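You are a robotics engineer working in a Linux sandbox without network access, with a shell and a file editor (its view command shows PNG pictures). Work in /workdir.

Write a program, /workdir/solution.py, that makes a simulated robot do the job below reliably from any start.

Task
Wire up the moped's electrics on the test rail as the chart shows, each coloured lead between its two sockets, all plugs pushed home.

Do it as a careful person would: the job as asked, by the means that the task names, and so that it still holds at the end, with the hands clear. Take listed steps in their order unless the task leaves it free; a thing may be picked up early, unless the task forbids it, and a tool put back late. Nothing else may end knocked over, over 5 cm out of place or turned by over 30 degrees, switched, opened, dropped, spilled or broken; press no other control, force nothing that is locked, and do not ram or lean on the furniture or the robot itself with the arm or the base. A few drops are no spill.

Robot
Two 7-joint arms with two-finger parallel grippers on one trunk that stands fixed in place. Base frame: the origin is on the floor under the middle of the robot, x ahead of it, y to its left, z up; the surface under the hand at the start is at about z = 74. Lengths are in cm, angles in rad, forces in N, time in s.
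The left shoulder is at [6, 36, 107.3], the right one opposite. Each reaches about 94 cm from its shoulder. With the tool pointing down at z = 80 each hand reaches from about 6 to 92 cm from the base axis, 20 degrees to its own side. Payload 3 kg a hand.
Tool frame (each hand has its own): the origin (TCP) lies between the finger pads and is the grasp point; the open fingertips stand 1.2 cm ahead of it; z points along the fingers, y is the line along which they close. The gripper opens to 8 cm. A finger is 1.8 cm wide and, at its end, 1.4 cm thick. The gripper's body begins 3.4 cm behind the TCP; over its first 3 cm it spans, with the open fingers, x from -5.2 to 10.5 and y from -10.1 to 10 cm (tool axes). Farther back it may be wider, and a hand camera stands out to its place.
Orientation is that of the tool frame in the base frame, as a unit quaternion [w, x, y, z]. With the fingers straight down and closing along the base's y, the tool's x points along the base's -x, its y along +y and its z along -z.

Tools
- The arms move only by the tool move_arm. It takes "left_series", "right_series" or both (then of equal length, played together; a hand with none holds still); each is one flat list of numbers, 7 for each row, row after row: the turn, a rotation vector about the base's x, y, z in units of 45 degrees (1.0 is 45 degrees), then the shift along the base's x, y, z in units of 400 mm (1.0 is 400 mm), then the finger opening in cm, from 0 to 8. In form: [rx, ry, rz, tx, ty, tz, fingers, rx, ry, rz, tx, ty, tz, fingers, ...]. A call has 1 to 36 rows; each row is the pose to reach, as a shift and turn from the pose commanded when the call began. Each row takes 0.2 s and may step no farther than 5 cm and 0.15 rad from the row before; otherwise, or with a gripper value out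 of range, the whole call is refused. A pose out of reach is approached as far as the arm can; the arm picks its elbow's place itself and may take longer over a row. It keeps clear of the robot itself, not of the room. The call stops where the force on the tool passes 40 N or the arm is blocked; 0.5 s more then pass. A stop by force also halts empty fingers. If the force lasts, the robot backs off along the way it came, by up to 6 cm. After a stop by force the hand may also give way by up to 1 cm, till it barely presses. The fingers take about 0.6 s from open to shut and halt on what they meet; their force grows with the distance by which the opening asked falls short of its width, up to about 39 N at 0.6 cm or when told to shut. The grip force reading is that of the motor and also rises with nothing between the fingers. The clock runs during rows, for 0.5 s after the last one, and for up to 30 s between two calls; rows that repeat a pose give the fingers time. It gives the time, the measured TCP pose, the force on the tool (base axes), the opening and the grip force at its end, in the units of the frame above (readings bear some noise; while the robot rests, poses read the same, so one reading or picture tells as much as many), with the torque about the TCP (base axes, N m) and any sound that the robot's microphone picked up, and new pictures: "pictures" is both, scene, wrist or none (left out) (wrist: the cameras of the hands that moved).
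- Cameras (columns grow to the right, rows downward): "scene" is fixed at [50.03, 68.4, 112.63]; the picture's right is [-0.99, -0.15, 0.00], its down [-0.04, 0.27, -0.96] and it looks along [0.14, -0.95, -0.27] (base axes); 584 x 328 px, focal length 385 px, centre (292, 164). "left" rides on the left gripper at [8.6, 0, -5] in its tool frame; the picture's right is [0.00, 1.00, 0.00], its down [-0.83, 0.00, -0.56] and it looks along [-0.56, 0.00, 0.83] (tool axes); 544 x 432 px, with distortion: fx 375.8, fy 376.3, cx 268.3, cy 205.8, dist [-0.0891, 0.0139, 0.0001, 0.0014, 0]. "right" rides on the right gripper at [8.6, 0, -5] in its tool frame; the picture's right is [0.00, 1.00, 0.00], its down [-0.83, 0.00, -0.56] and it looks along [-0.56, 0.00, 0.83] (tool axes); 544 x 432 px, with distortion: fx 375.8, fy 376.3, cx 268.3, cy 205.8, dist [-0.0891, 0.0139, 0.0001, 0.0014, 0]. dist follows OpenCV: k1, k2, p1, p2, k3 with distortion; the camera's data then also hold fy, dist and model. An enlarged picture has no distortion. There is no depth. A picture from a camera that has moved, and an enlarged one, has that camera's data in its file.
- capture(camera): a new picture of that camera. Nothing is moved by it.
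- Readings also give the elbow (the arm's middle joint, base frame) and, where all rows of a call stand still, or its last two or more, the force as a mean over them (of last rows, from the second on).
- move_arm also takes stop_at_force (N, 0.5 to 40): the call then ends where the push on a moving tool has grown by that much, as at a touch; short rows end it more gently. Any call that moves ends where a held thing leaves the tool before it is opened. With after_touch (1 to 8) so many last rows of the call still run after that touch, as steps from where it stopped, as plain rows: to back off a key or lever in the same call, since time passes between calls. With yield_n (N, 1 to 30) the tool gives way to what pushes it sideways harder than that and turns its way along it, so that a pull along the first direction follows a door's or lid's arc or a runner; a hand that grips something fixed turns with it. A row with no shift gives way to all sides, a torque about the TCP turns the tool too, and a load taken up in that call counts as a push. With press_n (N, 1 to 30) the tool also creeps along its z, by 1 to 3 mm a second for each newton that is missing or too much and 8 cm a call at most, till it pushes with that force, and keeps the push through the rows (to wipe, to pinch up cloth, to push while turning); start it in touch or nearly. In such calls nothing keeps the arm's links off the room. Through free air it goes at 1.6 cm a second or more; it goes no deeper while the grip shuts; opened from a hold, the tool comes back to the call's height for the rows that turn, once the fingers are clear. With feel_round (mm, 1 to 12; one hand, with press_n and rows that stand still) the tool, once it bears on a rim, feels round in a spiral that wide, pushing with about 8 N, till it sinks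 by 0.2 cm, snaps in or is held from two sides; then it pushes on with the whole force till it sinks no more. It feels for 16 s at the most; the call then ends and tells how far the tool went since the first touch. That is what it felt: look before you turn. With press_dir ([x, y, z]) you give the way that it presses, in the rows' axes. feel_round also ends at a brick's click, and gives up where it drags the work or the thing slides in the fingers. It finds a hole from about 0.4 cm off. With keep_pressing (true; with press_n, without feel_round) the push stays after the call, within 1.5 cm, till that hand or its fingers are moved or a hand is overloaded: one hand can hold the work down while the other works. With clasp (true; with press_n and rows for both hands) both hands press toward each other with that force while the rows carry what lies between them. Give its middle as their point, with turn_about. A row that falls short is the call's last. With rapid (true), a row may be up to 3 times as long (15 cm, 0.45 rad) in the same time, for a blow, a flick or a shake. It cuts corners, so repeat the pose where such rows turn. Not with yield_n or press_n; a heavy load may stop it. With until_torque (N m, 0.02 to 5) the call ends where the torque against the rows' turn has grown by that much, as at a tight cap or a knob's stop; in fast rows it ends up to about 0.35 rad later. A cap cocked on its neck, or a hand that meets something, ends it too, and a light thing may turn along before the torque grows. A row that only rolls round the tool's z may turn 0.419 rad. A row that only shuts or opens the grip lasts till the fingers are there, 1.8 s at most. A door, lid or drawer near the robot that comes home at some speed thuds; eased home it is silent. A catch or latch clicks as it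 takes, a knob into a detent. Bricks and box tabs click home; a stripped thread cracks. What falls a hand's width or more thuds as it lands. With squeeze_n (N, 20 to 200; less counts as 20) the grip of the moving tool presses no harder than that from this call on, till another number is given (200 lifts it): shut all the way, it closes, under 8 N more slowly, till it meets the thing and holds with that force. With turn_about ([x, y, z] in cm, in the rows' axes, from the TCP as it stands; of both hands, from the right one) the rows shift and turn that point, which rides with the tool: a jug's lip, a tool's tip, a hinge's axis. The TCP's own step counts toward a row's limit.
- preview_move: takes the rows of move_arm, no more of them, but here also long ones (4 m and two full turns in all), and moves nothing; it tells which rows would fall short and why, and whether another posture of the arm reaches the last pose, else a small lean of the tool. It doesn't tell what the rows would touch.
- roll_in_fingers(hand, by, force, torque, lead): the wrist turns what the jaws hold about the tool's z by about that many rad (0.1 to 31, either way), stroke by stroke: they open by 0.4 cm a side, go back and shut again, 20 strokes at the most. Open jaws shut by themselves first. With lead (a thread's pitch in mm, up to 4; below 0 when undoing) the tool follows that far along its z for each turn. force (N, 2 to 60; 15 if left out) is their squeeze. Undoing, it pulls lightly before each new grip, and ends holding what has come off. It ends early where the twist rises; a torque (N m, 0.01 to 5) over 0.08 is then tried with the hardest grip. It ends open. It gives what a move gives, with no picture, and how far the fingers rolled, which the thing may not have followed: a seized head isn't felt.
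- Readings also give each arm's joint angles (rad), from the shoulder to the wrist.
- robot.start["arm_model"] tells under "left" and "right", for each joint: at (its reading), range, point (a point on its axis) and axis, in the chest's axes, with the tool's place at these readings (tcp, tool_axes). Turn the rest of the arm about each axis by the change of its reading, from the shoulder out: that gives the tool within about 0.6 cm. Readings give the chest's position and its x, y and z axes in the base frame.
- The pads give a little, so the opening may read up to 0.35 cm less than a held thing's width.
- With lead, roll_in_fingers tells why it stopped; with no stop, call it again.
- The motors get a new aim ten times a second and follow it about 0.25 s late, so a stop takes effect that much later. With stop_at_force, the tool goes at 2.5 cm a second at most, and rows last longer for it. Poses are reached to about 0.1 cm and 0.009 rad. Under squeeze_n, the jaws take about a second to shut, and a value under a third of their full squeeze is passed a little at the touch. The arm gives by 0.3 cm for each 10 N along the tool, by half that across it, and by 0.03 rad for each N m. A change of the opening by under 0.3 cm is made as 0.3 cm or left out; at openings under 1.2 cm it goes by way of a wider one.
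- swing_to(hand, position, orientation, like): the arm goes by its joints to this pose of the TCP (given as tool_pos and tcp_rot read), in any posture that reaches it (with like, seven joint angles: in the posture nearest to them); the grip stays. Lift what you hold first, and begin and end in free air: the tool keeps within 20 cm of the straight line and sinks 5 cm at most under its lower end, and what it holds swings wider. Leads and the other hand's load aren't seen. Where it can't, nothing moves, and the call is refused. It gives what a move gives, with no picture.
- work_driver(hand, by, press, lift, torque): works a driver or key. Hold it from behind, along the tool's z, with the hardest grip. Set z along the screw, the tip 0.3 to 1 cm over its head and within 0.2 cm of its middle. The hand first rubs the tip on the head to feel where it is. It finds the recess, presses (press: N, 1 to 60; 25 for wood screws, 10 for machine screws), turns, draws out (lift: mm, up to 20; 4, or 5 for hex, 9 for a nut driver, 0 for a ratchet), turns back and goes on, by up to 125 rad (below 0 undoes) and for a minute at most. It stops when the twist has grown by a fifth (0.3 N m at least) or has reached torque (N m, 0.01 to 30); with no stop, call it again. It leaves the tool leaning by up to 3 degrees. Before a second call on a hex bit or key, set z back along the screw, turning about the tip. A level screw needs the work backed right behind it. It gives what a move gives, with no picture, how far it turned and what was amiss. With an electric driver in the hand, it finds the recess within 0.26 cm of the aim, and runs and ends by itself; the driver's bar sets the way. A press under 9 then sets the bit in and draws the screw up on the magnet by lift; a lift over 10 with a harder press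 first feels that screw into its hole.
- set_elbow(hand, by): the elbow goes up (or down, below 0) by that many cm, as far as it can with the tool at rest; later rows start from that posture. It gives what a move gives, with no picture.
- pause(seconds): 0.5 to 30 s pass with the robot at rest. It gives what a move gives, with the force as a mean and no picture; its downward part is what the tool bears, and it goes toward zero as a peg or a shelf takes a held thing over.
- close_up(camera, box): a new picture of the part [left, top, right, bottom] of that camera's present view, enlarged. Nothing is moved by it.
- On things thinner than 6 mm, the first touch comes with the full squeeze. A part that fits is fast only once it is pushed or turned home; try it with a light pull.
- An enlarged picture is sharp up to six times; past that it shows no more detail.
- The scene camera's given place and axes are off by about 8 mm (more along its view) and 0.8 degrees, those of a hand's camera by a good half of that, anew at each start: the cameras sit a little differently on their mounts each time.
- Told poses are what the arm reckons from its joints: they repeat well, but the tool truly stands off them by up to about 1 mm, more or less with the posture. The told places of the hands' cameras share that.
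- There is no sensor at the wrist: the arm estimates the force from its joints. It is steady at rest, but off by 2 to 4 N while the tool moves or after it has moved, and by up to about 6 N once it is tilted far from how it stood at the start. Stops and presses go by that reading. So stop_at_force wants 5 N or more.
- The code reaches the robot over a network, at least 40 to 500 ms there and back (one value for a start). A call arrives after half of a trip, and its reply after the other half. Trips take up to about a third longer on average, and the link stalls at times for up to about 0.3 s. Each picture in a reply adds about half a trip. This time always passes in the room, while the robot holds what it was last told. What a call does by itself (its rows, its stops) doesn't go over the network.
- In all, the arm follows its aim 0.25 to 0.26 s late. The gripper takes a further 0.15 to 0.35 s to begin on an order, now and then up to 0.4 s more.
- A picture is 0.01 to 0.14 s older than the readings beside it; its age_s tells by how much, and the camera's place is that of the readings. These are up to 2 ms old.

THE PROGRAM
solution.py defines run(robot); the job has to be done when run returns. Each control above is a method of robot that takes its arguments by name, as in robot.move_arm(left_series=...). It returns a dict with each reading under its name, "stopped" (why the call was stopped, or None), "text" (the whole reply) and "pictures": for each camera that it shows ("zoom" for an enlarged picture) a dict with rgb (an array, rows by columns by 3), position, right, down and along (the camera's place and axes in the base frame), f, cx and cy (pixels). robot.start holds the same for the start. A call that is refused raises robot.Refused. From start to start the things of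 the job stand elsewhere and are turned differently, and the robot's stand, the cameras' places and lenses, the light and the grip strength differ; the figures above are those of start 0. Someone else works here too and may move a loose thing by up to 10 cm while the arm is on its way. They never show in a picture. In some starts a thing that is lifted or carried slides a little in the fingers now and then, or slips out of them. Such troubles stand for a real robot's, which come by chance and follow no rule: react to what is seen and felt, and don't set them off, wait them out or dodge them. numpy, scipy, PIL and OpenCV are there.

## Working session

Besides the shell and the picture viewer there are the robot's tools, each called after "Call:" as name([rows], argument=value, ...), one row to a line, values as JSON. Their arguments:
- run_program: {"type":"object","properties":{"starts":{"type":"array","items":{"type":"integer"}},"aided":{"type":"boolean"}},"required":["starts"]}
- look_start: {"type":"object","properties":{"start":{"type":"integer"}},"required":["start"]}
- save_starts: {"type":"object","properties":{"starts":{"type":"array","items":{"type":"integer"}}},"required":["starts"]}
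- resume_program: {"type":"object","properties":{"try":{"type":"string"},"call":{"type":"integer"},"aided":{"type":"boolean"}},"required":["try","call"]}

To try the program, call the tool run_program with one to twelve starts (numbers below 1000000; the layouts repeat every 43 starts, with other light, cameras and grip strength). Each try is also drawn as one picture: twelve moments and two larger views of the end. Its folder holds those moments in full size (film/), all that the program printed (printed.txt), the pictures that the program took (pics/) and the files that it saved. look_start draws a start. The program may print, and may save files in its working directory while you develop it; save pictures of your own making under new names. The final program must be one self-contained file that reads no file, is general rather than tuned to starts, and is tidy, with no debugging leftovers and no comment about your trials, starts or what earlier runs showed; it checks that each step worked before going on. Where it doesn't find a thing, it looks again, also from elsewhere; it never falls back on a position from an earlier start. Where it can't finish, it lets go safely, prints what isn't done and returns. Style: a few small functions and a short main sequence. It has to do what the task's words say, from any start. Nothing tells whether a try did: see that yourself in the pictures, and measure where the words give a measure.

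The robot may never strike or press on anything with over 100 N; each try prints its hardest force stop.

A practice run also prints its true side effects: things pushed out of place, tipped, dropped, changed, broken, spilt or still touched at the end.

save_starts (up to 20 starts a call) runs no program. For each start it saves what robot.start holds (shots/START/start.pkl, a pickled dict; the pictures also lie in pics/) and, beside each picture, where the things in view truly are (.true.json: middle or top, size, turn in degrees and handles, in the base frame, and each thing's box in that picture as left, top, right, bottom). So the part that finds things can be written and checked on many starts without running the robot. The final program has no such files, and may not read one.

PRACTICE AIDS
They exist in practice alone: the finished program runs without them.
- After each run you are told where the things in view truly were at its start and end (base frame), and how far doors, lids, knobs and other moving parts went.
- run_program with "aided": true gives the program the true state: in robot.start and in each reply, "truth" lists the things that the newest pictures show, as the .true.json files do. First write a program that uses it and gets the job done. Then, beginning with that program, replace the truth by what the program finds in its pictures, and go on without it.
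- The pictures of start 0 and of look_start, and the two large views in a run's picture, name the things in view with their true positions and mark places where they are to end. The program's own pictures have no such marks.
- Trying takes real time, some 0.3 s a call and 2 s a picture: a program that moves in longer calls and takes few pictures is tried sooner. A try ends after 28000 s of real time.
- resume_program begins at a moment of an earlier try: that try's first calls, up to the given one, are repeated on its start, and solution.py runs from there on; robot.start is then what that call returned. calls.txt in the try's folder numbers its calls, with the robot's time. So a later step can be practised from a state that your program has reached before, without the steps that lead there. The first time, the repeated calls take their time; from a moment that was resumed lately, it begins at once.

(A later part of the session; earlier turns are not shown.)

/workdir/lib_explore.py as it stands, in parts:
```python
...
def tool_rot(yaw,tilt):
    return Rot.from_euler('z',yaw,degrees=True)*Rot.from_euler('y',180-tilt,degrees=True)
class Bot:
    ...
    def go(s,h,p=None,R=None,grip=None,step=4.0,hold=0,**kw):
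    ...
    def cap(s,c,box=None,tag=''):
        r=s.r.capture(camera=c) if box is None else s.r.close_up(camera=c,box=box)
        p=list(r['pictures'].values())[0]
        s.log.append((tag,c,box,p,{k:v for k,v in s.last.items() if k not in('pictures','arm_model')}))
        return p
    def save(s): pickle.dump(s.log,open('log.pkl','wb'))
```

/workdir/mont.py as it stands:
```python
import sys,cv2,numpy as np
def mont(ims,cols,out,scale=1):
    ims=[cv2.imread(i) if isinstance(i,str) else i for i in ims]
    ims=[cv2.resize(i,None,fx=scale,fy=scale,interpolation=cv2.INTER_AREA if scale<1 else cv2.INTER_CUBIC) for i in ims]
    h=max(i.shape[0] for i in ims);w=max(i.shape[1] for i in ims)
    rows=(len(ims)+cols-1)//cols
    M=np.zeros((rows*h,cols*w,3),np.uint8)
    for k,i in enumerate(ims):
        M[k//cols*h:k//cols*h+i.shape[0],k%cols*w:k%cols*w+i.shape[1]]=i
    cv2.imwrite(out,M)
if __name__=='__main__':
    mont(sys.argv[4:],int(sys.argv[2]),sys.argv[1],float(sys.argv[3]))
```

View /workdir/tmp/a.png

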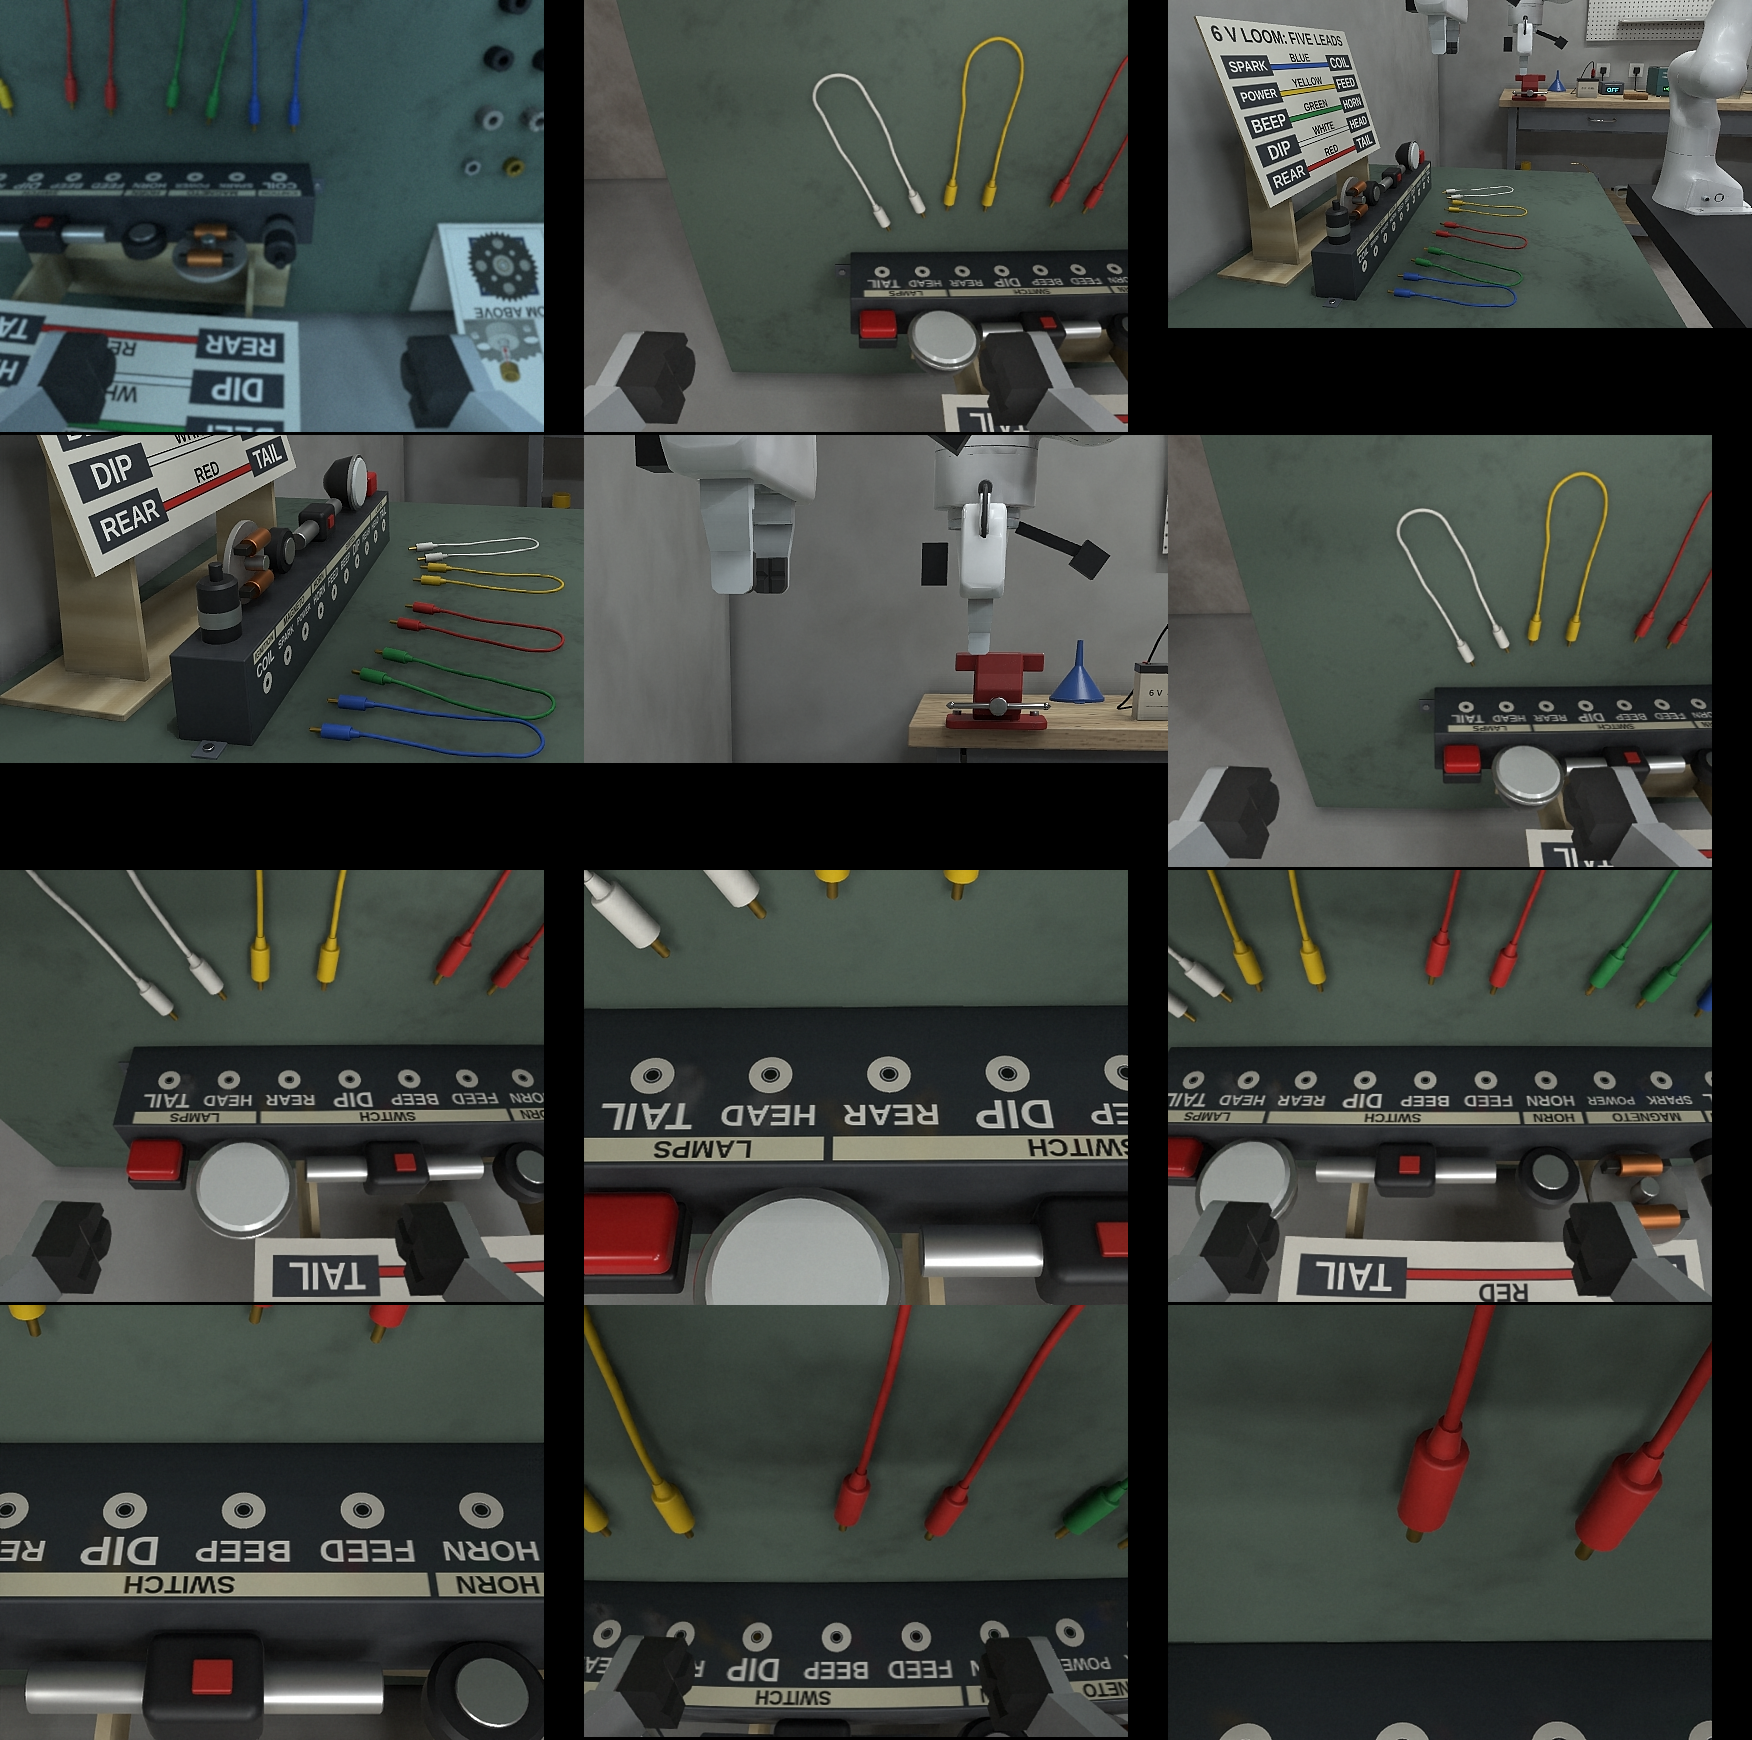

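View /workdir/tmp/b.png

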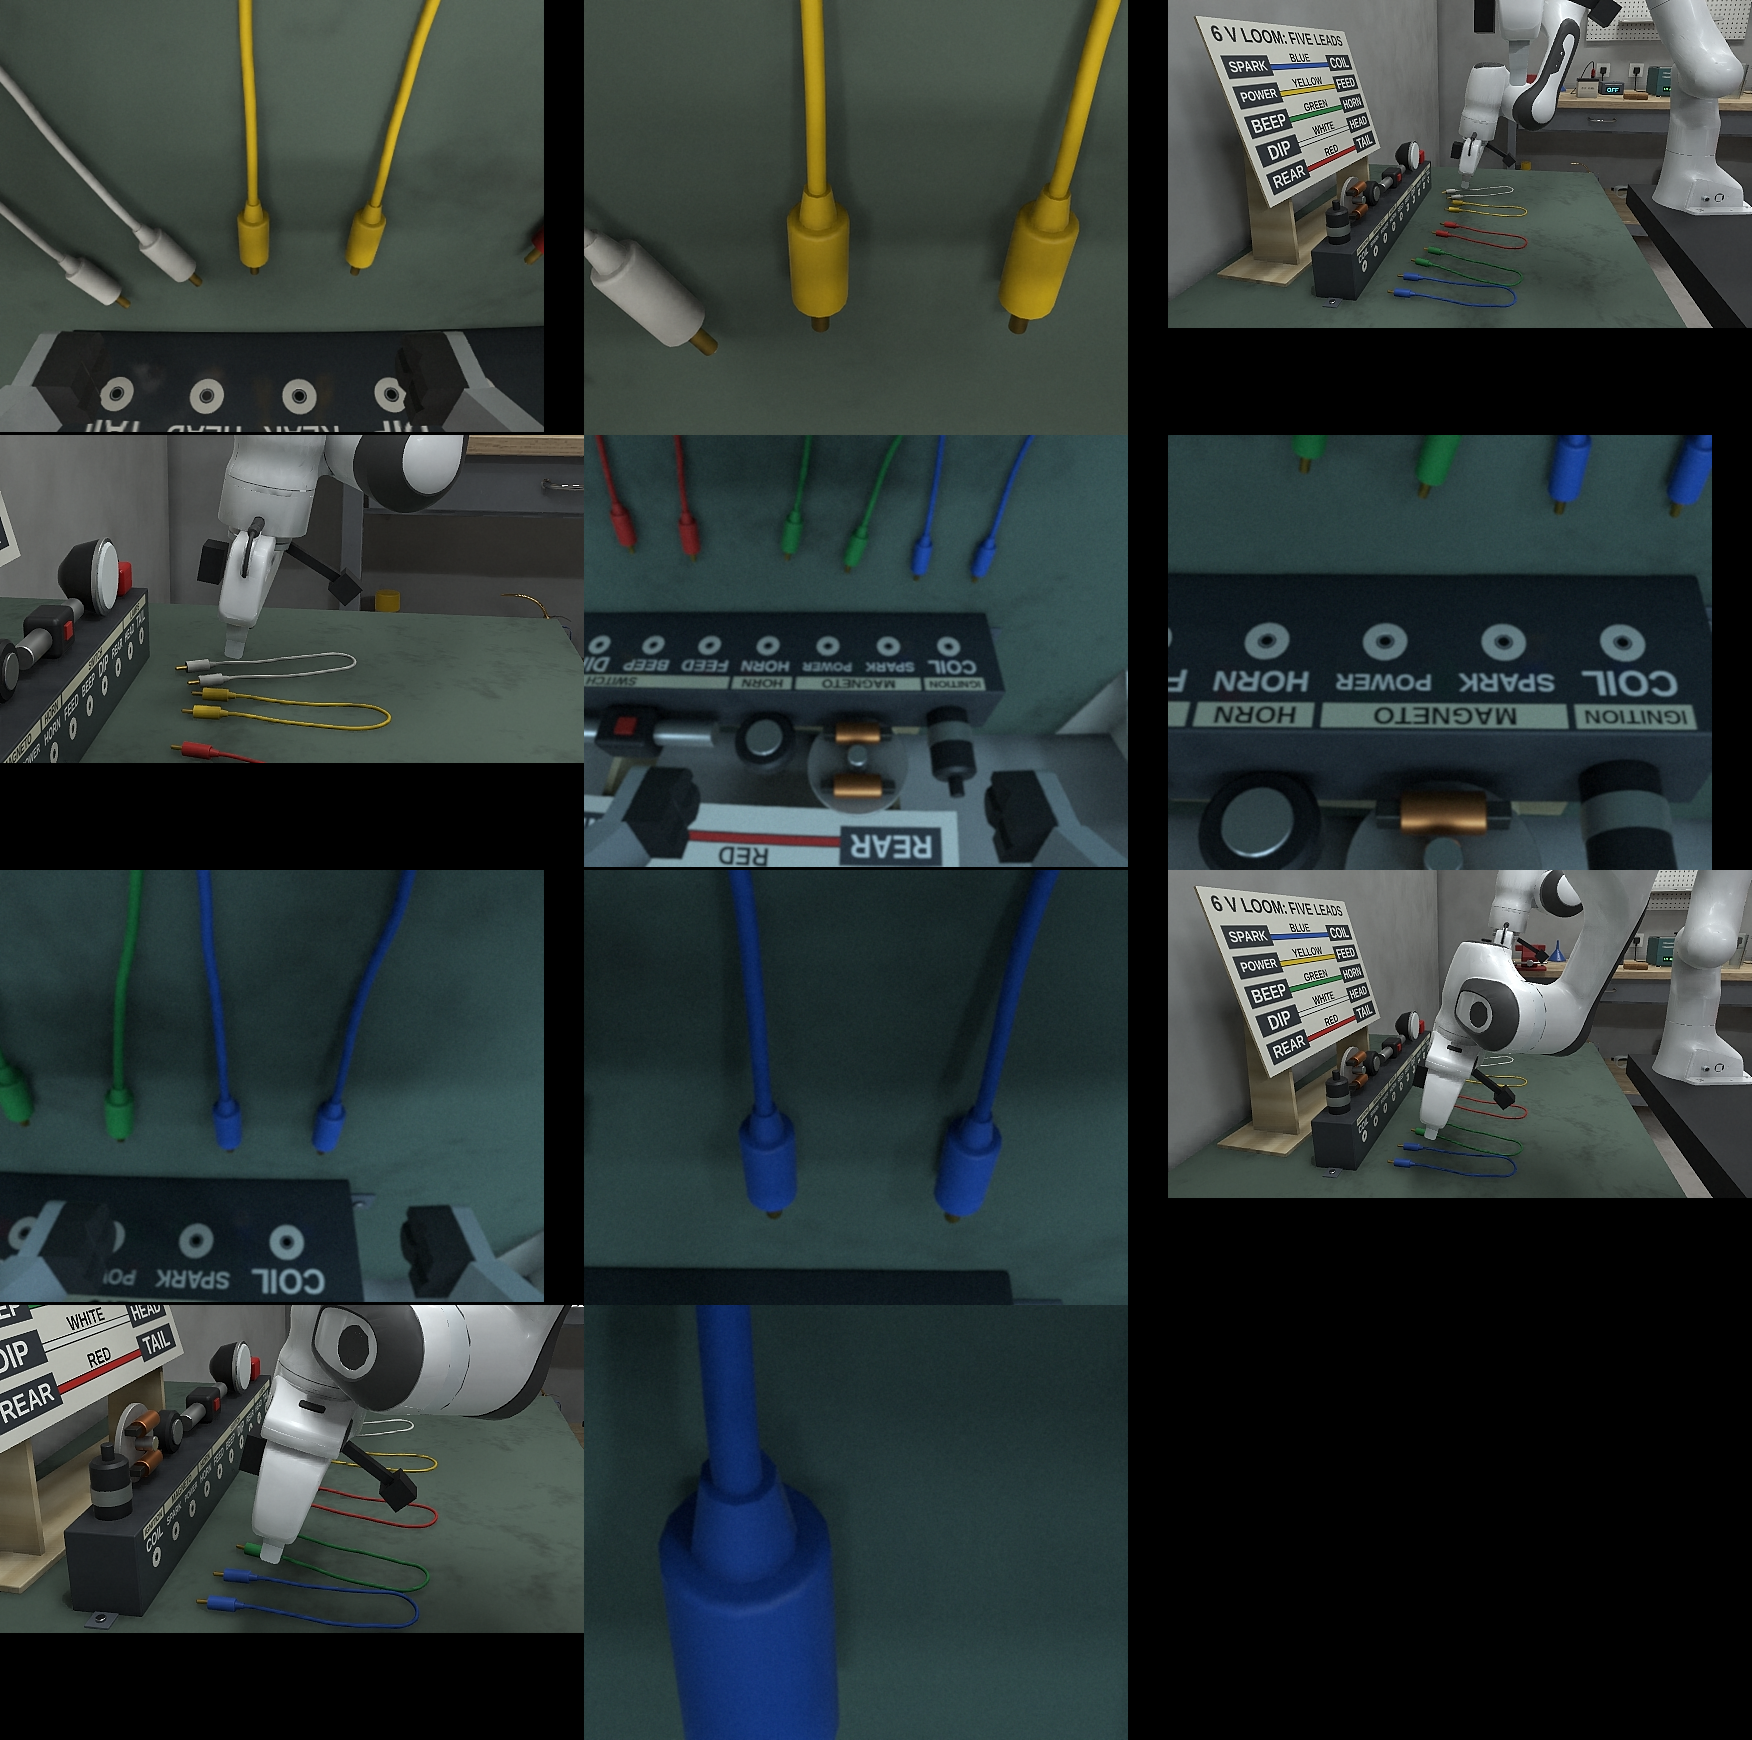

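```bash
cd /workdir; cat > geo.py <<'E'
import json,cv2,numpy as np,pickle
def load(path):
    p=json.load(open(path.replace('.png','.json')))
    for k in('position','right','down','along'): p[k]=np.array(p[k],float)
    p['rgb']=cv2.imread(path)[...,::-1].copy(); return p
def K(p): return np.array([[p['f'],0,p['cx']],[0,p.get('fy',p['f']),p['cy']],[0,0,1]])
def ray(p,uv):
    n=cv2.undistortPoints(np.array(uv,float).reshape(-1,1,2),K(p),np.array(p.get('dist',[0]*5),float)).reshape(-1,2)
    d=n[:,:1]*p['right']+n[:,1:]*p['down']+p['along']
    return d/np.linalg.norm(d,axis=1,keepdims=True)
def proj(p,X):
    c=(np.reshape(X,(-1,3))-p['position'])@np.array([p['right'],p['down'],p['along']]).T
    return cv2.projectPoints(c,np.zeros(3),np.zeros(3),K(p),np.array(p.get('dist',[0]*5),float))[0].reshape(-1,2)
def tri(obs):
    A=np.zeros((3,3));b=np.zeros(3)
    for p,uv in obs:
        d=ray(p,uv)[0];M=np.eye(3)-np.outer(d,d);A+=M;b+=M@p['position']
    X=np.linalg.solve(A,b)
    return X,[np.round(proj(p,X)[0]-uv,1) for p,uv in obs]
def onz(p,uv,z):
    d=ray(p,uv); return p['position']+d*((z-p['position'][2])/d[:,2:])
def rings(p):
    g=cv2.cvtColor(p['rgb'],cv2.COLOR_RGB2GRAY)
    out=[]
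    cs,h=cv2.findContours((g>75).astype(np.uint8),cv2.RETR_CCOMP,cv2.CHAIN_APPROX_NONE)
    for c,hh in zip(cs,h[0]):
        if hh[3]>=0 or hh[2]<0 or len(c)<25: continue
        e=cv2.fitEllipse(c); a=cv2.contourArea(c)
        if abs(a/(np.pi*e[1][0]*e[1][1]/4)-1)<0.03 and min(e[1])>12: out.append((e[0],e[1]))
    return sorted(out)
E
python3 -c "
from geo import *
d='runs/005_start0/pics/'
P={n:load(d+n+'.png') for n in ['007_right','008_zoom','010_right','011_zoom','014_right','017_right','023_left','024_zoom','027_left','001_zoom','020_zoom','002_zoom','030_zoom','018_zoom','015_zoom']}
for n,p in P.items(): print(n,[(np.round(a,1).tolist(),np.round(b,1).tolist()) for a,b in rings(p)])
"
```

```text
007_right [([168.9, 209.9], [17.3, 21.8]), ([228.4, 209.6], [17.8, 21.6]), ([288.8, 209.1], [18.2, 21.8]), ([349.1, 208.7], [17.6, 22.3]), ([408.8, 208.4], [16.7, 22.4]), ([466.7, 208.0], [15.5, 22.3]), ([522.4, 207.5], [14.5, 23.0])]
008_zoom [([68.1, 205.4], [34.1, 44.4]), ([186.2, 204.7], [35.1, 43.1]), ([304.5, 204.0], [35.4, 43.2]), ([423.3, 203.4], [34.7, 44.1])]
010_right [([25.1, 209.6], [14.8, 22.4]), ([80.1, 209.6], [15.7, 22.1]), ([137.5, 209.8], [17.0, 22.1]), ([196.6, 209.8], [18.0, 21.9]), ([256.9, 209.9], [18.3, 22.0]), ([317.5, 209.9], [17.9, 21.9]), ([377.5, 209.9], [17.5, 22.1]), ([436.1, 209.7], [16.3, 22.0]), ([492.8, 209.6], [15.2, 22.7])]
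011_zoom [([124.5, 205.2], [34.8, 43.9]), ([243.3, 205.2], [35.4, 43.3]), ([362.1, 205.1], [35.2, 43.3]), ([480.8, 205.2], [34.0, 44.7]), ([502.3, 245.5], [18.8, 24.3])]
014_right [([22.6, 328.3], [22.6, 30.9]), ([172.8, 331.7], [26.9, 30.1]), ([252.2, 331.9], [28.4, 29.0]), ([331.9, 331.2], [27.4, 29.6]), ([485.5, 327.2], [23.4, 30.7])]
017_right [([116.5, 393.6], [29.0, 36.7]), ([206.4, 395.8], [32.3, 35.3]), ([299.0, 396.1], [33.3, 35.0]), ([389.6, 394.5], [28.1, 36.3])]
023_left [([15.0, 209.4], [14.5, 22.4]), ([68.9, 209.6], [15.3, 22.1]), ([125.2, 210.0], [16.2, 22.2]), ([183.6, 210.4], [17.0, 21.9]), ([243.5, 210.6], [17.6, 21.5]), ([304.0, 210.9], [18.0, 22.5]), ([364.1, 211.1], [17.8, 22.4]), ([369.6, 231.7], [12.7, 15.1])]
024_zoom [([98.6, 205.7], [34.4, 44.1]), ([104.6, 245.9], [19.8, 23.9]), ([216.7, 206.4], [35.3, 43.2]), ([236.6, 246.8], [15.4, 17.8]), ([335.3, 206.9], [35.5, 43.6]), ([454.2, 207.5], [34.6, 44.9]), ([465.0, 248.0], [24.4, 29.7])]
027_left [([195.9, 370.5], [30.6, 33.8]), ([286.4, 372.1], [33.2, 34.5]), ([290.1, 411.1], [22.7, 25.0])]
001_zoom []
020_zoom []
002_zoom []
030_zoom [([345.6, 37.3], [55.6, 73.5])]
018_zoom []
015_zoom []
```

```bash
cd /workdir; cat > t1.py <<'E'
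from geo import *
np.set_printoptions(precision=2,suppress=True)
d='runs/005_start0/pics/'
P={n:load(d+n+'.png') for n in ['007_right','008_zoom','010_right','011_zoom','014_right','017_right','023_left','024_zoom','027_left','001_zoom','020_zoom','002_zoom','030_zoom','018_zoom','015_zoom']}
idx={'007_right':[9,8,7,6,5,4,3],'010_right':[9,8,7,6,5,4,3,2,1],'014_right':[8,6,5,4,2],'017_right':[9,8,7,6],'023_left':[6,5,4,3,2,1,0],'027_left':[1,0]}
obs={k:[] for k in range(10)}
for n,I in idx.items():
    for k,(c,_) in zip(I,rings(P[n])): obs[k].append((P[n],np.array(c)))
for k in range(10):
    X,e=tri(obs[k]); print(k,X,np.array(e).tolist())
E
python3 t1.py
python3 -c "
import cv2
from mont import mont
d='runs/005_start0/pics/'
a=cv2.imread(d+'020_zoom.png')[60:328,0:400]; b=cv2.imread(d+'002_zoom.png')[0:268,250:584]; c=cv2.imread(d+'018_zoom.png')[150:400,150:544];e=cv2.imread(d+'001_zoom.png')[60:328,130:530]
mont([a,b,c,e],2,'tmp/a.png',2.3)"
```

```text
0 [74.62 13.1  78.26] [[-0.6, -0.3], [0.9, 0.6]]
1 [74.5   7.92 78.23] [[0.2, 1.3], [-0.5, -1.4], [0.5, 0.0]]
2 [74.68  2.77 78.1 ] [[-0.0, 1.0], [0.0, 0.1], [0.0, -1.1]]
3 [74.61 -2.44 78.11] [[-0.4, 1.0], [0.6, 0.2], [-0.2, -1.3]]
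4 [74.68 -7.67 78.08] [[-0.7, 0.9], [0.4, 0.2], [1.0, -0.5], [-0.7, -0.8]]
5 [ 74.74 -12.9   78.05] [[-0.7, 0.8], [0.5, 0.0], [1.3, -0.8], [-1.0, -0.3]]
6 [ 74.78 -18.14  78.05] [[-0.6, 0.9], [0.4, 0.1], [1.4, -0.9], [0.1, -0.7], [-1.3, 0.0]]
7 [ 74.63 -23.35  78.13] [[0.1, 0.5], [-0.1, -0.4], [-0.0, -0.2]]
8 [ 74.63 -28.56  78.15] [[0.1, 0.3], [-0.4, -0.2], [0.3, -0.2], [0.1, 0.1]]
9 [ 74.74 -33.79  78.11] [[0.1, 0.4], [-0.1, -0.3], [0.0, -0.2]]
```

View /workdir/tmp/a.png

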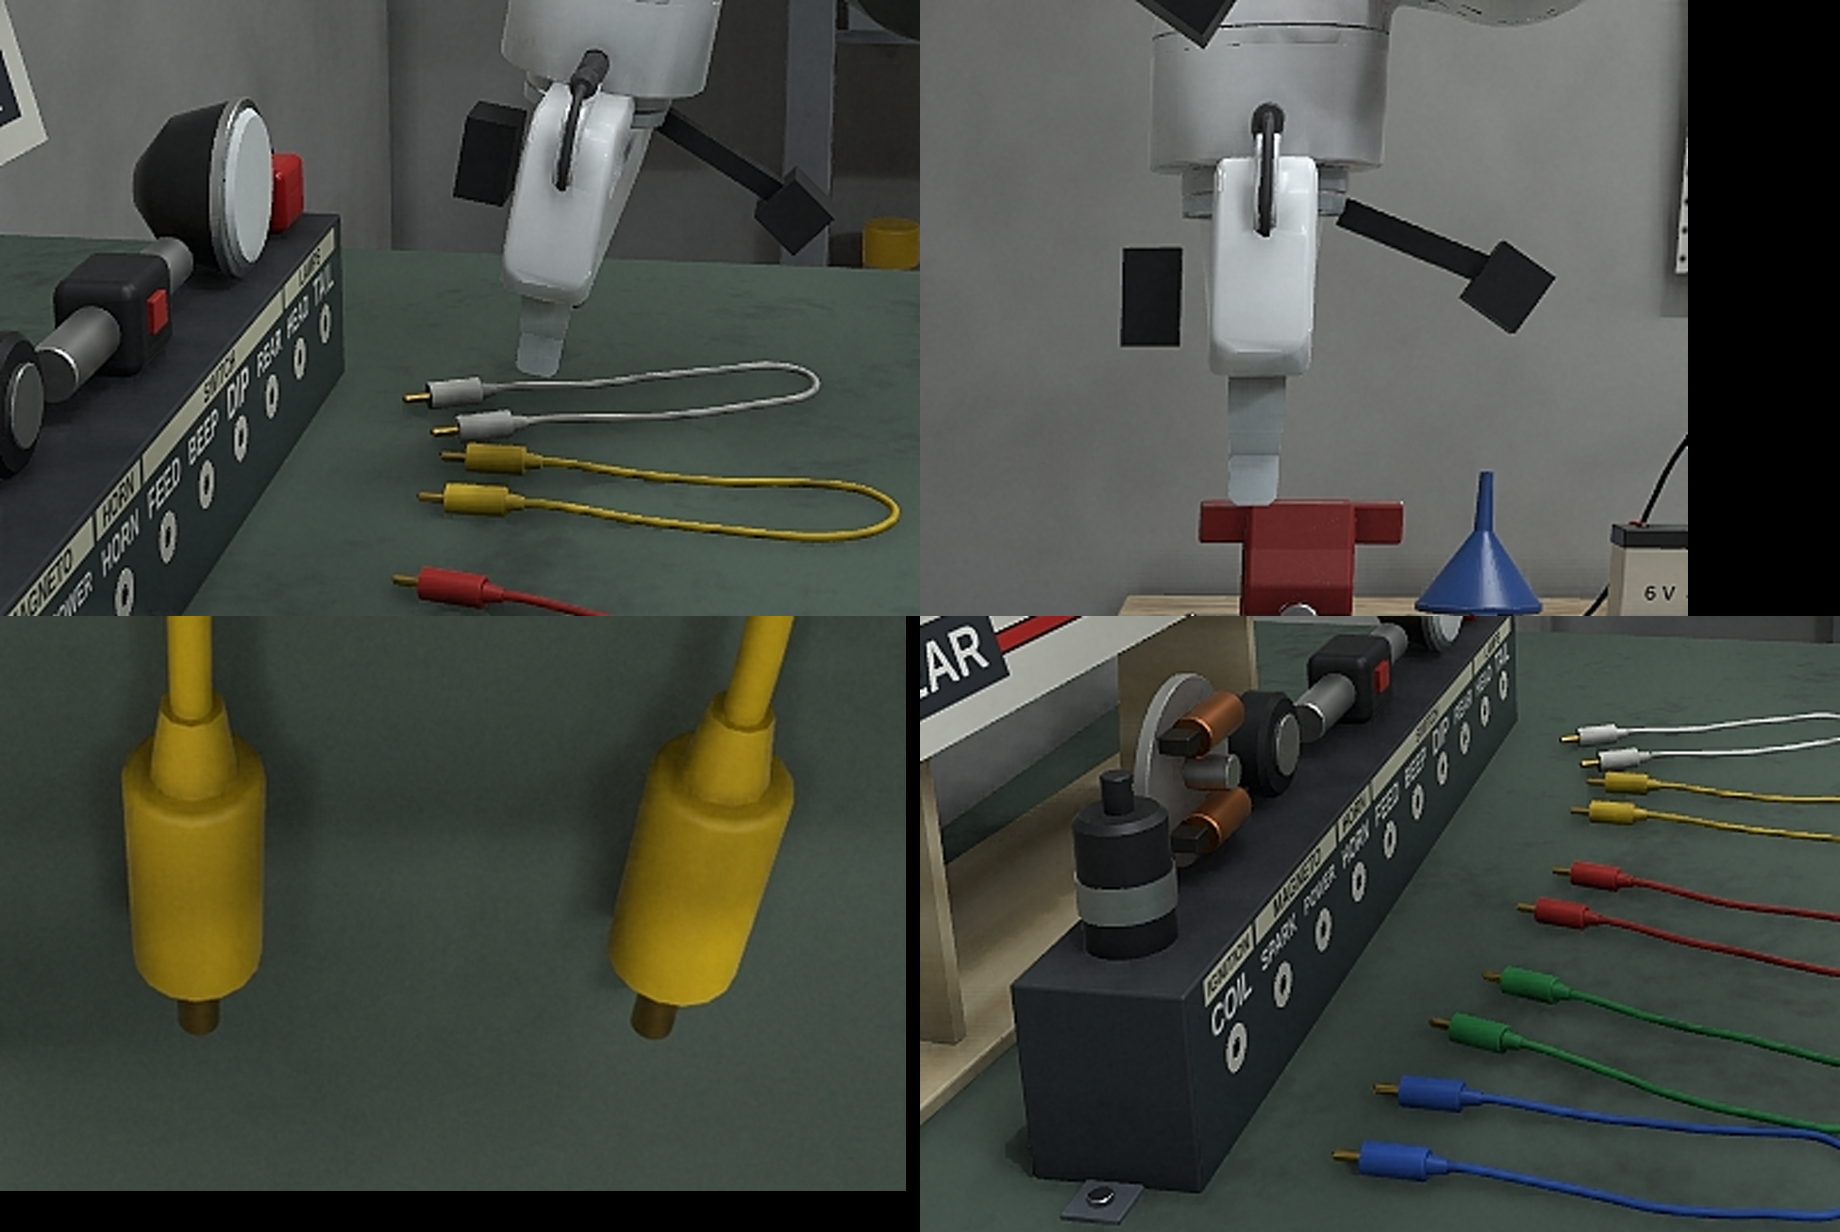

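```bash
cd /workdir; cat > t2.py <<'E'
from geo import *
from mont import mont
np.set_printoptions(precision=2,suppress=True)
d='runs/005_start0/pics/'
P={n:load(d+n+'.png') for n in ['007_right','008_zoom','010_right','011_zoom','014_right','017_right','023_left','024_zoom','027_left','001_zoom','020_zoom','002_zoom','030_zoom','018_zoom','015_zoom']}
def T(name,*o): print(name,*tri([(P[n],np.array(uv,float)) for n,uv in o]))
T('lamp',('007_right',(243,316)),('010_right',(77,315)))
T('redbtn',('007_right',(405,291)),('010_right',(241,294)),('023_left',(40,289)))
T('horn',('010_right',(381,297)),('023_left',(183,303)))
T('magneto hub',('010_right',(479,319)),('023_left',(273,321)))
T('coil lower',('010_right',(471,295)),('023_left',(273,298)))
T('coil upper',('010_right',(495,347)),('023_left',(274,350)))
def ony(p,uv,y):
    d=ray(p,uv); return (p['position']+d*((y-p['position'][1])/d[:,1:2]))
def onx(p,uv,x):
    d=ray(p,uv); return (p['position']+d*((x-p['position'][0])/d[:,0:1]))
print('rail top/bottom',onx(P['011_zoom'],[(243,138),(243,296)],74.7))
# gripper from 002_zoom
u=lambda x,y:((x-920)/2.3+250,y/2.3)
g=ony(P['002_zoom'],[u(1122,346),u(1180,346),u(1122,248),u(1514,333),u(1555,278),u(1461,293)],-37.48); print(g-[49.16,-37.48,108.24])
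print(ony(P['002_zoom'],[u(1228,503),u(1278,503)],-32.3)-[49.16,-37.48,108.24])
print(ony(P['002_zoom'],[u(1212,370),u(1308,374)],-28)-[49.16,-37.48,108.24])
# plug model overlay
p=P['018_zoom']; im=cv2.resize(p['rgb'][...,::-1],None,fx=3,fy=3,interpolation=cv2.INTER_CUBIC)
print(onz(p,[((200-0)/2.3+150,(1035-616)/2.3+150)],74.45), onz(p,[(195/2.3+150,(1003-616)/2.3+150),(195/2.3+150,(822-616)/2.3+150)],75.3), onz(p,[(193/2.3+150,(725-616)/2.3+150)],74.95))
print(onz(p,[(124/2.3+150,(800-616)/2.3+150),(265/2.3+150,(800-616)/2.3+150),(168/2.3+150,(650-616)/2.3+150),(213/2.3+150,(650-616)/2.3+150),(178/2.3+150,(1015-616)/2.3+150),(219/2.3+150,(1015-616)/2.3+150)],74.65))
E
python3 t2.py
```

```text
lamp [ 76.67 -27.1   86.87] [array([0. , 0.8]), array([ 0. , -0.8])]
redbtn [ 76.59 -14.08  84.89] [array([-0.3,  0.4]), array([ 0.6, -0.9]), array([-0.4,  0.5])]
horn [78.45 -2.31 84.78] [array([0.3, 3.3]), array([ 0.1, -3.3])]
magneto hub [77.56  5.28 86.87] [array([ 0., -0.]), array([0., 0.])]
coil lower [77.71  5.3  84.8 ] [array([0.1, 0.9]), array([ 0. , -0.9])]
coil upper [76.61  5.34 89.4 ] [array([-0. , -0.2]), array([0. , 0.2])]
rail top/bottom [[ 74.7  -13.    74.23]
 [ 74.7  -12.84  82.59]]
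[[  5.03   0.     5.45]
 [  2.78   0.     5.44]
 [  5.14   0.     9.09]
 [ -9.88   0.     5.9 ]
 [-11.25   0.     7.9 ]
 [ -7.8    0.     7.37]]
[[ 0.69  5.18 -0.27]
 [-1.16  5.18 -0.26]]
[[ 1.45  9.48  4.53]
 [-1.92  9.48  4.39]]
[[ 68.14 -25.74  74.45]] [[ 66.39 -25.72  75.3 ]
 [ 63.71 -25.64  75.3 ]] [[ 62.85 -25.64  74.95]]
[[ 64.12 -26.33  74.65]
 [ 64.12 -25.02  74.65]
 [ 62.24 -25.84  74.65]
 [ 62.24 -25.46  74.65]
 [ 67.49 -25.96  74.65]
 [ 67.49 -25.52  74.65]]
```

```bash
cd /workdir; cat lib_explore.py > solution.py; cat >> solution.py <<'E'
def run(robot):
    b=Bot(robot)
    print(robot.start['truth'][:3])
    R=tool_rot(0,25)
    b.go('right',[50,-30,105])
    h='left'
    b.go(h,[62,21,82],R,grip=3.0)
    b.go(h,[62,21,76.5],R)
    b.go(h,[62,21,75.0],R,step=0.3,stop_at_force=6); print(b.last['text'])
    b.cap('scene',[220,240,380,328])
    b.go(h,[62,21,80],R)
    # plug centre 67.7,15.2 -> front face at +0.95
    b.go(h,[66.7,15.2,80],R); b.cap(h)
    b.go(h,[66.7,15.2,75.65],R); b.cap(h); b.cap('scene',[180,240,340,328])
    b.go(h,grip=0,hold=3); print(b.last['text']); b.cap(h); b.cap(h,[178,288,358,432]); b.cap('scene',[180,240,340,328])
    b.go(h,[66.7,15.2,79.0],R); b.cap(h); b.cap(h,[178,288,358,432]); b.cap('scene',[180,240,340,328])
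    b.go(h,[68.5,13.1,79.0],R); b.cap(h); b.cap(h,[178,288,358,432]); b.cap('scene',[160,220,320,310])
    b.go(h,[70.8,13.1,79.0],R,hold=2); b.cap(h); b.cap(h,[178,288,358,432]); b.cap('scene',[170,235,270,291])
    b.go(h,[73.2,13.1,79.0],R,step=0.3,stop_at_force=10); print(b.last['text']);b.cap(h,[178,288,358,432]); b.cap('scene',[170,235,270,291])
    r=robot.pause(seconds=0.5); print(r['text'])
    b.save()
E
```

```text
(no output)
```

Call:
run_program(starts=[0], aided=true)

```text
start 0: the program ran to its end; ended at 30 s after 31 calls; force stops 0; side effects: lm blue a is still touched; picture: runs/006_start0/film.png
truly, at the start (base frame, cm): blue lead middle [56.9, 13.1, 74.3]; blue plug middle [67.7, 15.2, 74.6], turned -92.0 degrees; blue plug middle [67.6, 10.4, 74.6], turned -92.0 degrees; yellow lead middle [54.3, -22.6, 74.3]; yellow plug middle [65.1, -20.4, 74.6], turned -91.0 degrees; yellow plug middle [65.0, -25.2, 74.6], turned -91.0 degrees; green lead middle [55.8, 6.0, 74.3]; green plug middle [66.8, 5.3, 74.6], turned -106.0 degrees; green plug middle [65.5, 0.7, 74.6], turned -106.0 degrees; white lead middle [57.7, -36.1, 74.3]; white plug middle [66.2, -29.1, 74.6], turned -63.0 degrees; white plug middle [68.4, -33.4, 74.6], turned -63.0 degrees; red lead middle [54.5, -7.1, 74.3]; red plug middle [65.5, -6.9, 74.6], turned -101.0 degrees; red plug middle [64.5, -11.6, 74.6], turned -101.0 degrees; wiring chart middle [93.2, -5.7, 95.8], turned -94.0 degrees
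truly, at the end (base frame, cm): blue lead middle [60.3, 12.8, 75.2]; blue plug middle [72.1, 13.1, 77.9], turned -90.0 degrees; blue plug middle [69.2, 9.7, 74.7], turned -86.0 degrees; yellow lead middle [54.3, -22.6, 74.3]; yellow plug middle [65.1, -20.4, 74.6], turned -91.0 degrees; yellow plug middle [65.0, -25.2, 74.6], turned -91.0 degrees; green lead middle [55.8, 6.0, 74.3]; green plug middle [66.8, 5.3, 74.6], turned -106.0 degrees; green plug middle [65.5, 0.7, 74.6], turned -106.0 degrees; white lead middle [57.7, -36.1, 74.3]; white plug middle [66.2, -29.1, 74.6], turned -63.0 degrees; white plug middle [68.4, -33.4, 74.6], turned -63.0 degrees; red lead middle [54.5, -7.1, 74.3]; red plug middle [65.5, -6.9, 74.6], turned -101.0 degrees; red plug middle [64.5, -11.6, 74.6], turned -101.0 degrees; wiring chart middle [93.2, -5.7, 95.8], turned -94.0 degrees
t_force: [-0.2, -0.5, -1.4]
right_mean force: [-0.19, -0.49, -1.46]
right_torque: [0.02, -0.03, -0.27]
right_grip_width: 7.99
right_grip_force: 0.0
right_joint angles: [0.038, -0.288, 0.094, 2.44, 0.031, 0.99, 0.108]
right_elbow: [4.89, -35.3, 139.91]
left joints allow a turn about the tool's z of: [5.061, -2.618]
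chest position: [-0.01, 0.0, 107.29]
chest axes: [[1.0, 0.0, 0.0], [0.0, 1.0, 0.0], [0.0, 0.0, 1.0]]
go left [66.68, 15.18, 78.93] [0.3, -1.1, -1.0] 1.12 None
go left [68.53, 13.11, 79.1] [-1.9, 0.4, 0.4] 1.12 None
go left [70.77, 13.09, 78.96] [-0.5, 0.5, -0.8] 1.12 None
go left [71.15, 13.04, 78.98] [-1.9, -0.3, -0.1] 1.12 stopped in row 4 (left hand): the force on the tool changed by as much as was asked; the commanded pose now lies on the row's line, as far along as the tool got
clock: 27.8
left_tool_pos: [71.15, 13.04, 78.98]
left_tcp_rot: [0.216, 0.001, 0.976, -0.002]
left_force: [-1.9, -0.3, -0.1]
left_torque: [0.0, -0.01, 0.01]
left_grip_width: 1.12
left_grip_force: 39.2
left_joint angles: [0.475, 0.763, -0.169, 1.89, -0.368, 0.093, 0.733]
left_elbow: [31.3, 24.6, 124.6]
right_tool_pos: [49.93, -30.01, 105.01]
right_tcp_rot: [0.0, -0.001, 1.0, 0.0]
right_force: [-0.2, -1.3, -1.1]
right_torque: [0.31, -0.07, 0.03]
right_grip_width: 7.99
right_grip_force: 0.0
right_joint angles: [0.038, -0.288, 0.094, 2.44, 0.031, 0.99, 0.108]
right_elbow: [4.89, -35.3, 139.91]
left joints allow a turn about the tool's z of: [4.887, -2.443]
chest position: [-0.01, 0.0, 107.29]
chest axes: [[1.0, 0.0, 0.0], [0.0, 1.0, 0.0], [0.0, 0.0, 1.0]]
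stopped in row 4 (left hand): the force on the tool changed by as much as was asked; the commanded pose now lies on the row's line, as far along as the tool got
clock: 30.0
left_tool_pos: [71.15, 13.05, 78.97]
left_tcp_rot: [0.216, 0.001, 0.976, -0.002]
left_force: [-1.1, -0.3, -0.3]
left_mean force: [-1.24, -0.33, -0.35]
left_torque: [-0.01, 0.0, 0.0]
left_grip_width: 1.12
left_grip_force: 38.9
left_joint angles: [0.473, 0.763, -0.169, 1.89, -0.368, 0.093, 0.733]
left_elbow: [31.28, 24.6, 124.5]
right_tool_pos: [49.93, -30.0, 105.01]
right_tcp_rot: [0.0, -0.001, 1.0, 0.0]
right_force: [-0.2, -1.2, -1.1]
right_mean force: [-0.2, -1.25, -1.07]
right_torque: [0.31, -0.06, 0.02]
right_grip_width: 7.99
right_grip_force: 0.0
right_joint angles: [0.038, -0.288, 0.094, 2.44, 0.031, 0.99, 0.108]
right_elbow: [4.89, -35.3, 139.91]
chest position: [-0.01, 0.0, 107.29]
chest axes: [[1.0, 0.0, 0.0], [0.0, 1.0, 0.0], [0.0, 0.0, 1.0]]
```

```bash
cd /workdir; grep -E "^go|left_grip" runs/006_start0/printed.txt | cut -c1-170; python3 mont.py tmp/a.png 4 0.85 $(ls runs/006_start0/pics/*.png | sed -n 4,23p)
```

```text
go right [49.92, -29.98, 104.98] [-0.7, -2.3, -0.8] 7.99 None
go left [62.0, 20.94, 81.99] [-0.3, 0.2, -0.4] 2.94 None
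go left [62.02, 21.06, 76.57] [0.1, 0.7, -0.1] 2.94 None
go left [61.98, 20.97, 75.43] [-2.2, -0.1, 0.3] 2.94 stopped in row 6 (left hand): the force on the tool changed by as much as was asked; the commanded pose now lies on t
left_grip_width: 2.94
left_grip_force: 0.2
go left [62.0, 21.02, 79.93] [-0.2, -0.9, -0.8] 2.94 None
go left [66.66, 15.29, 80.02] [0.1, -0.5, 0.1] 2.94 None
go left [66.74, 15.11, 75.71] [-0.4, -0.7, 0.1] 2.94 None
go left [66.74, 15.13, 75.71] [-0.3, 0.0, -0.1] 1.12 None
left_grip_width: 1.12
left_grip_force: 38.7
go left [66.68, 15.18, 78.93] [0.3, -1.1, -1.0] 1.12 None
go left [68.53, 13.11, 79.1] [-1.9, 0.4, 0.4] 1.12 None
go left [70.77, 13.09, 78.96] [-0.5, 0.5, -0.8] 1.12 None
go left [71.15, 13.04, 78.98] [-1.9, -0.3, -0.1] 1.12 stopped in row 4 (left hand): the force on the tool changed by as much as was asked; the commanded pose now lies on 
left_grip_width: 1.12
left_grip_force: 39.2
left_grip_width: 1.12
left_grip_force: 38.9
```

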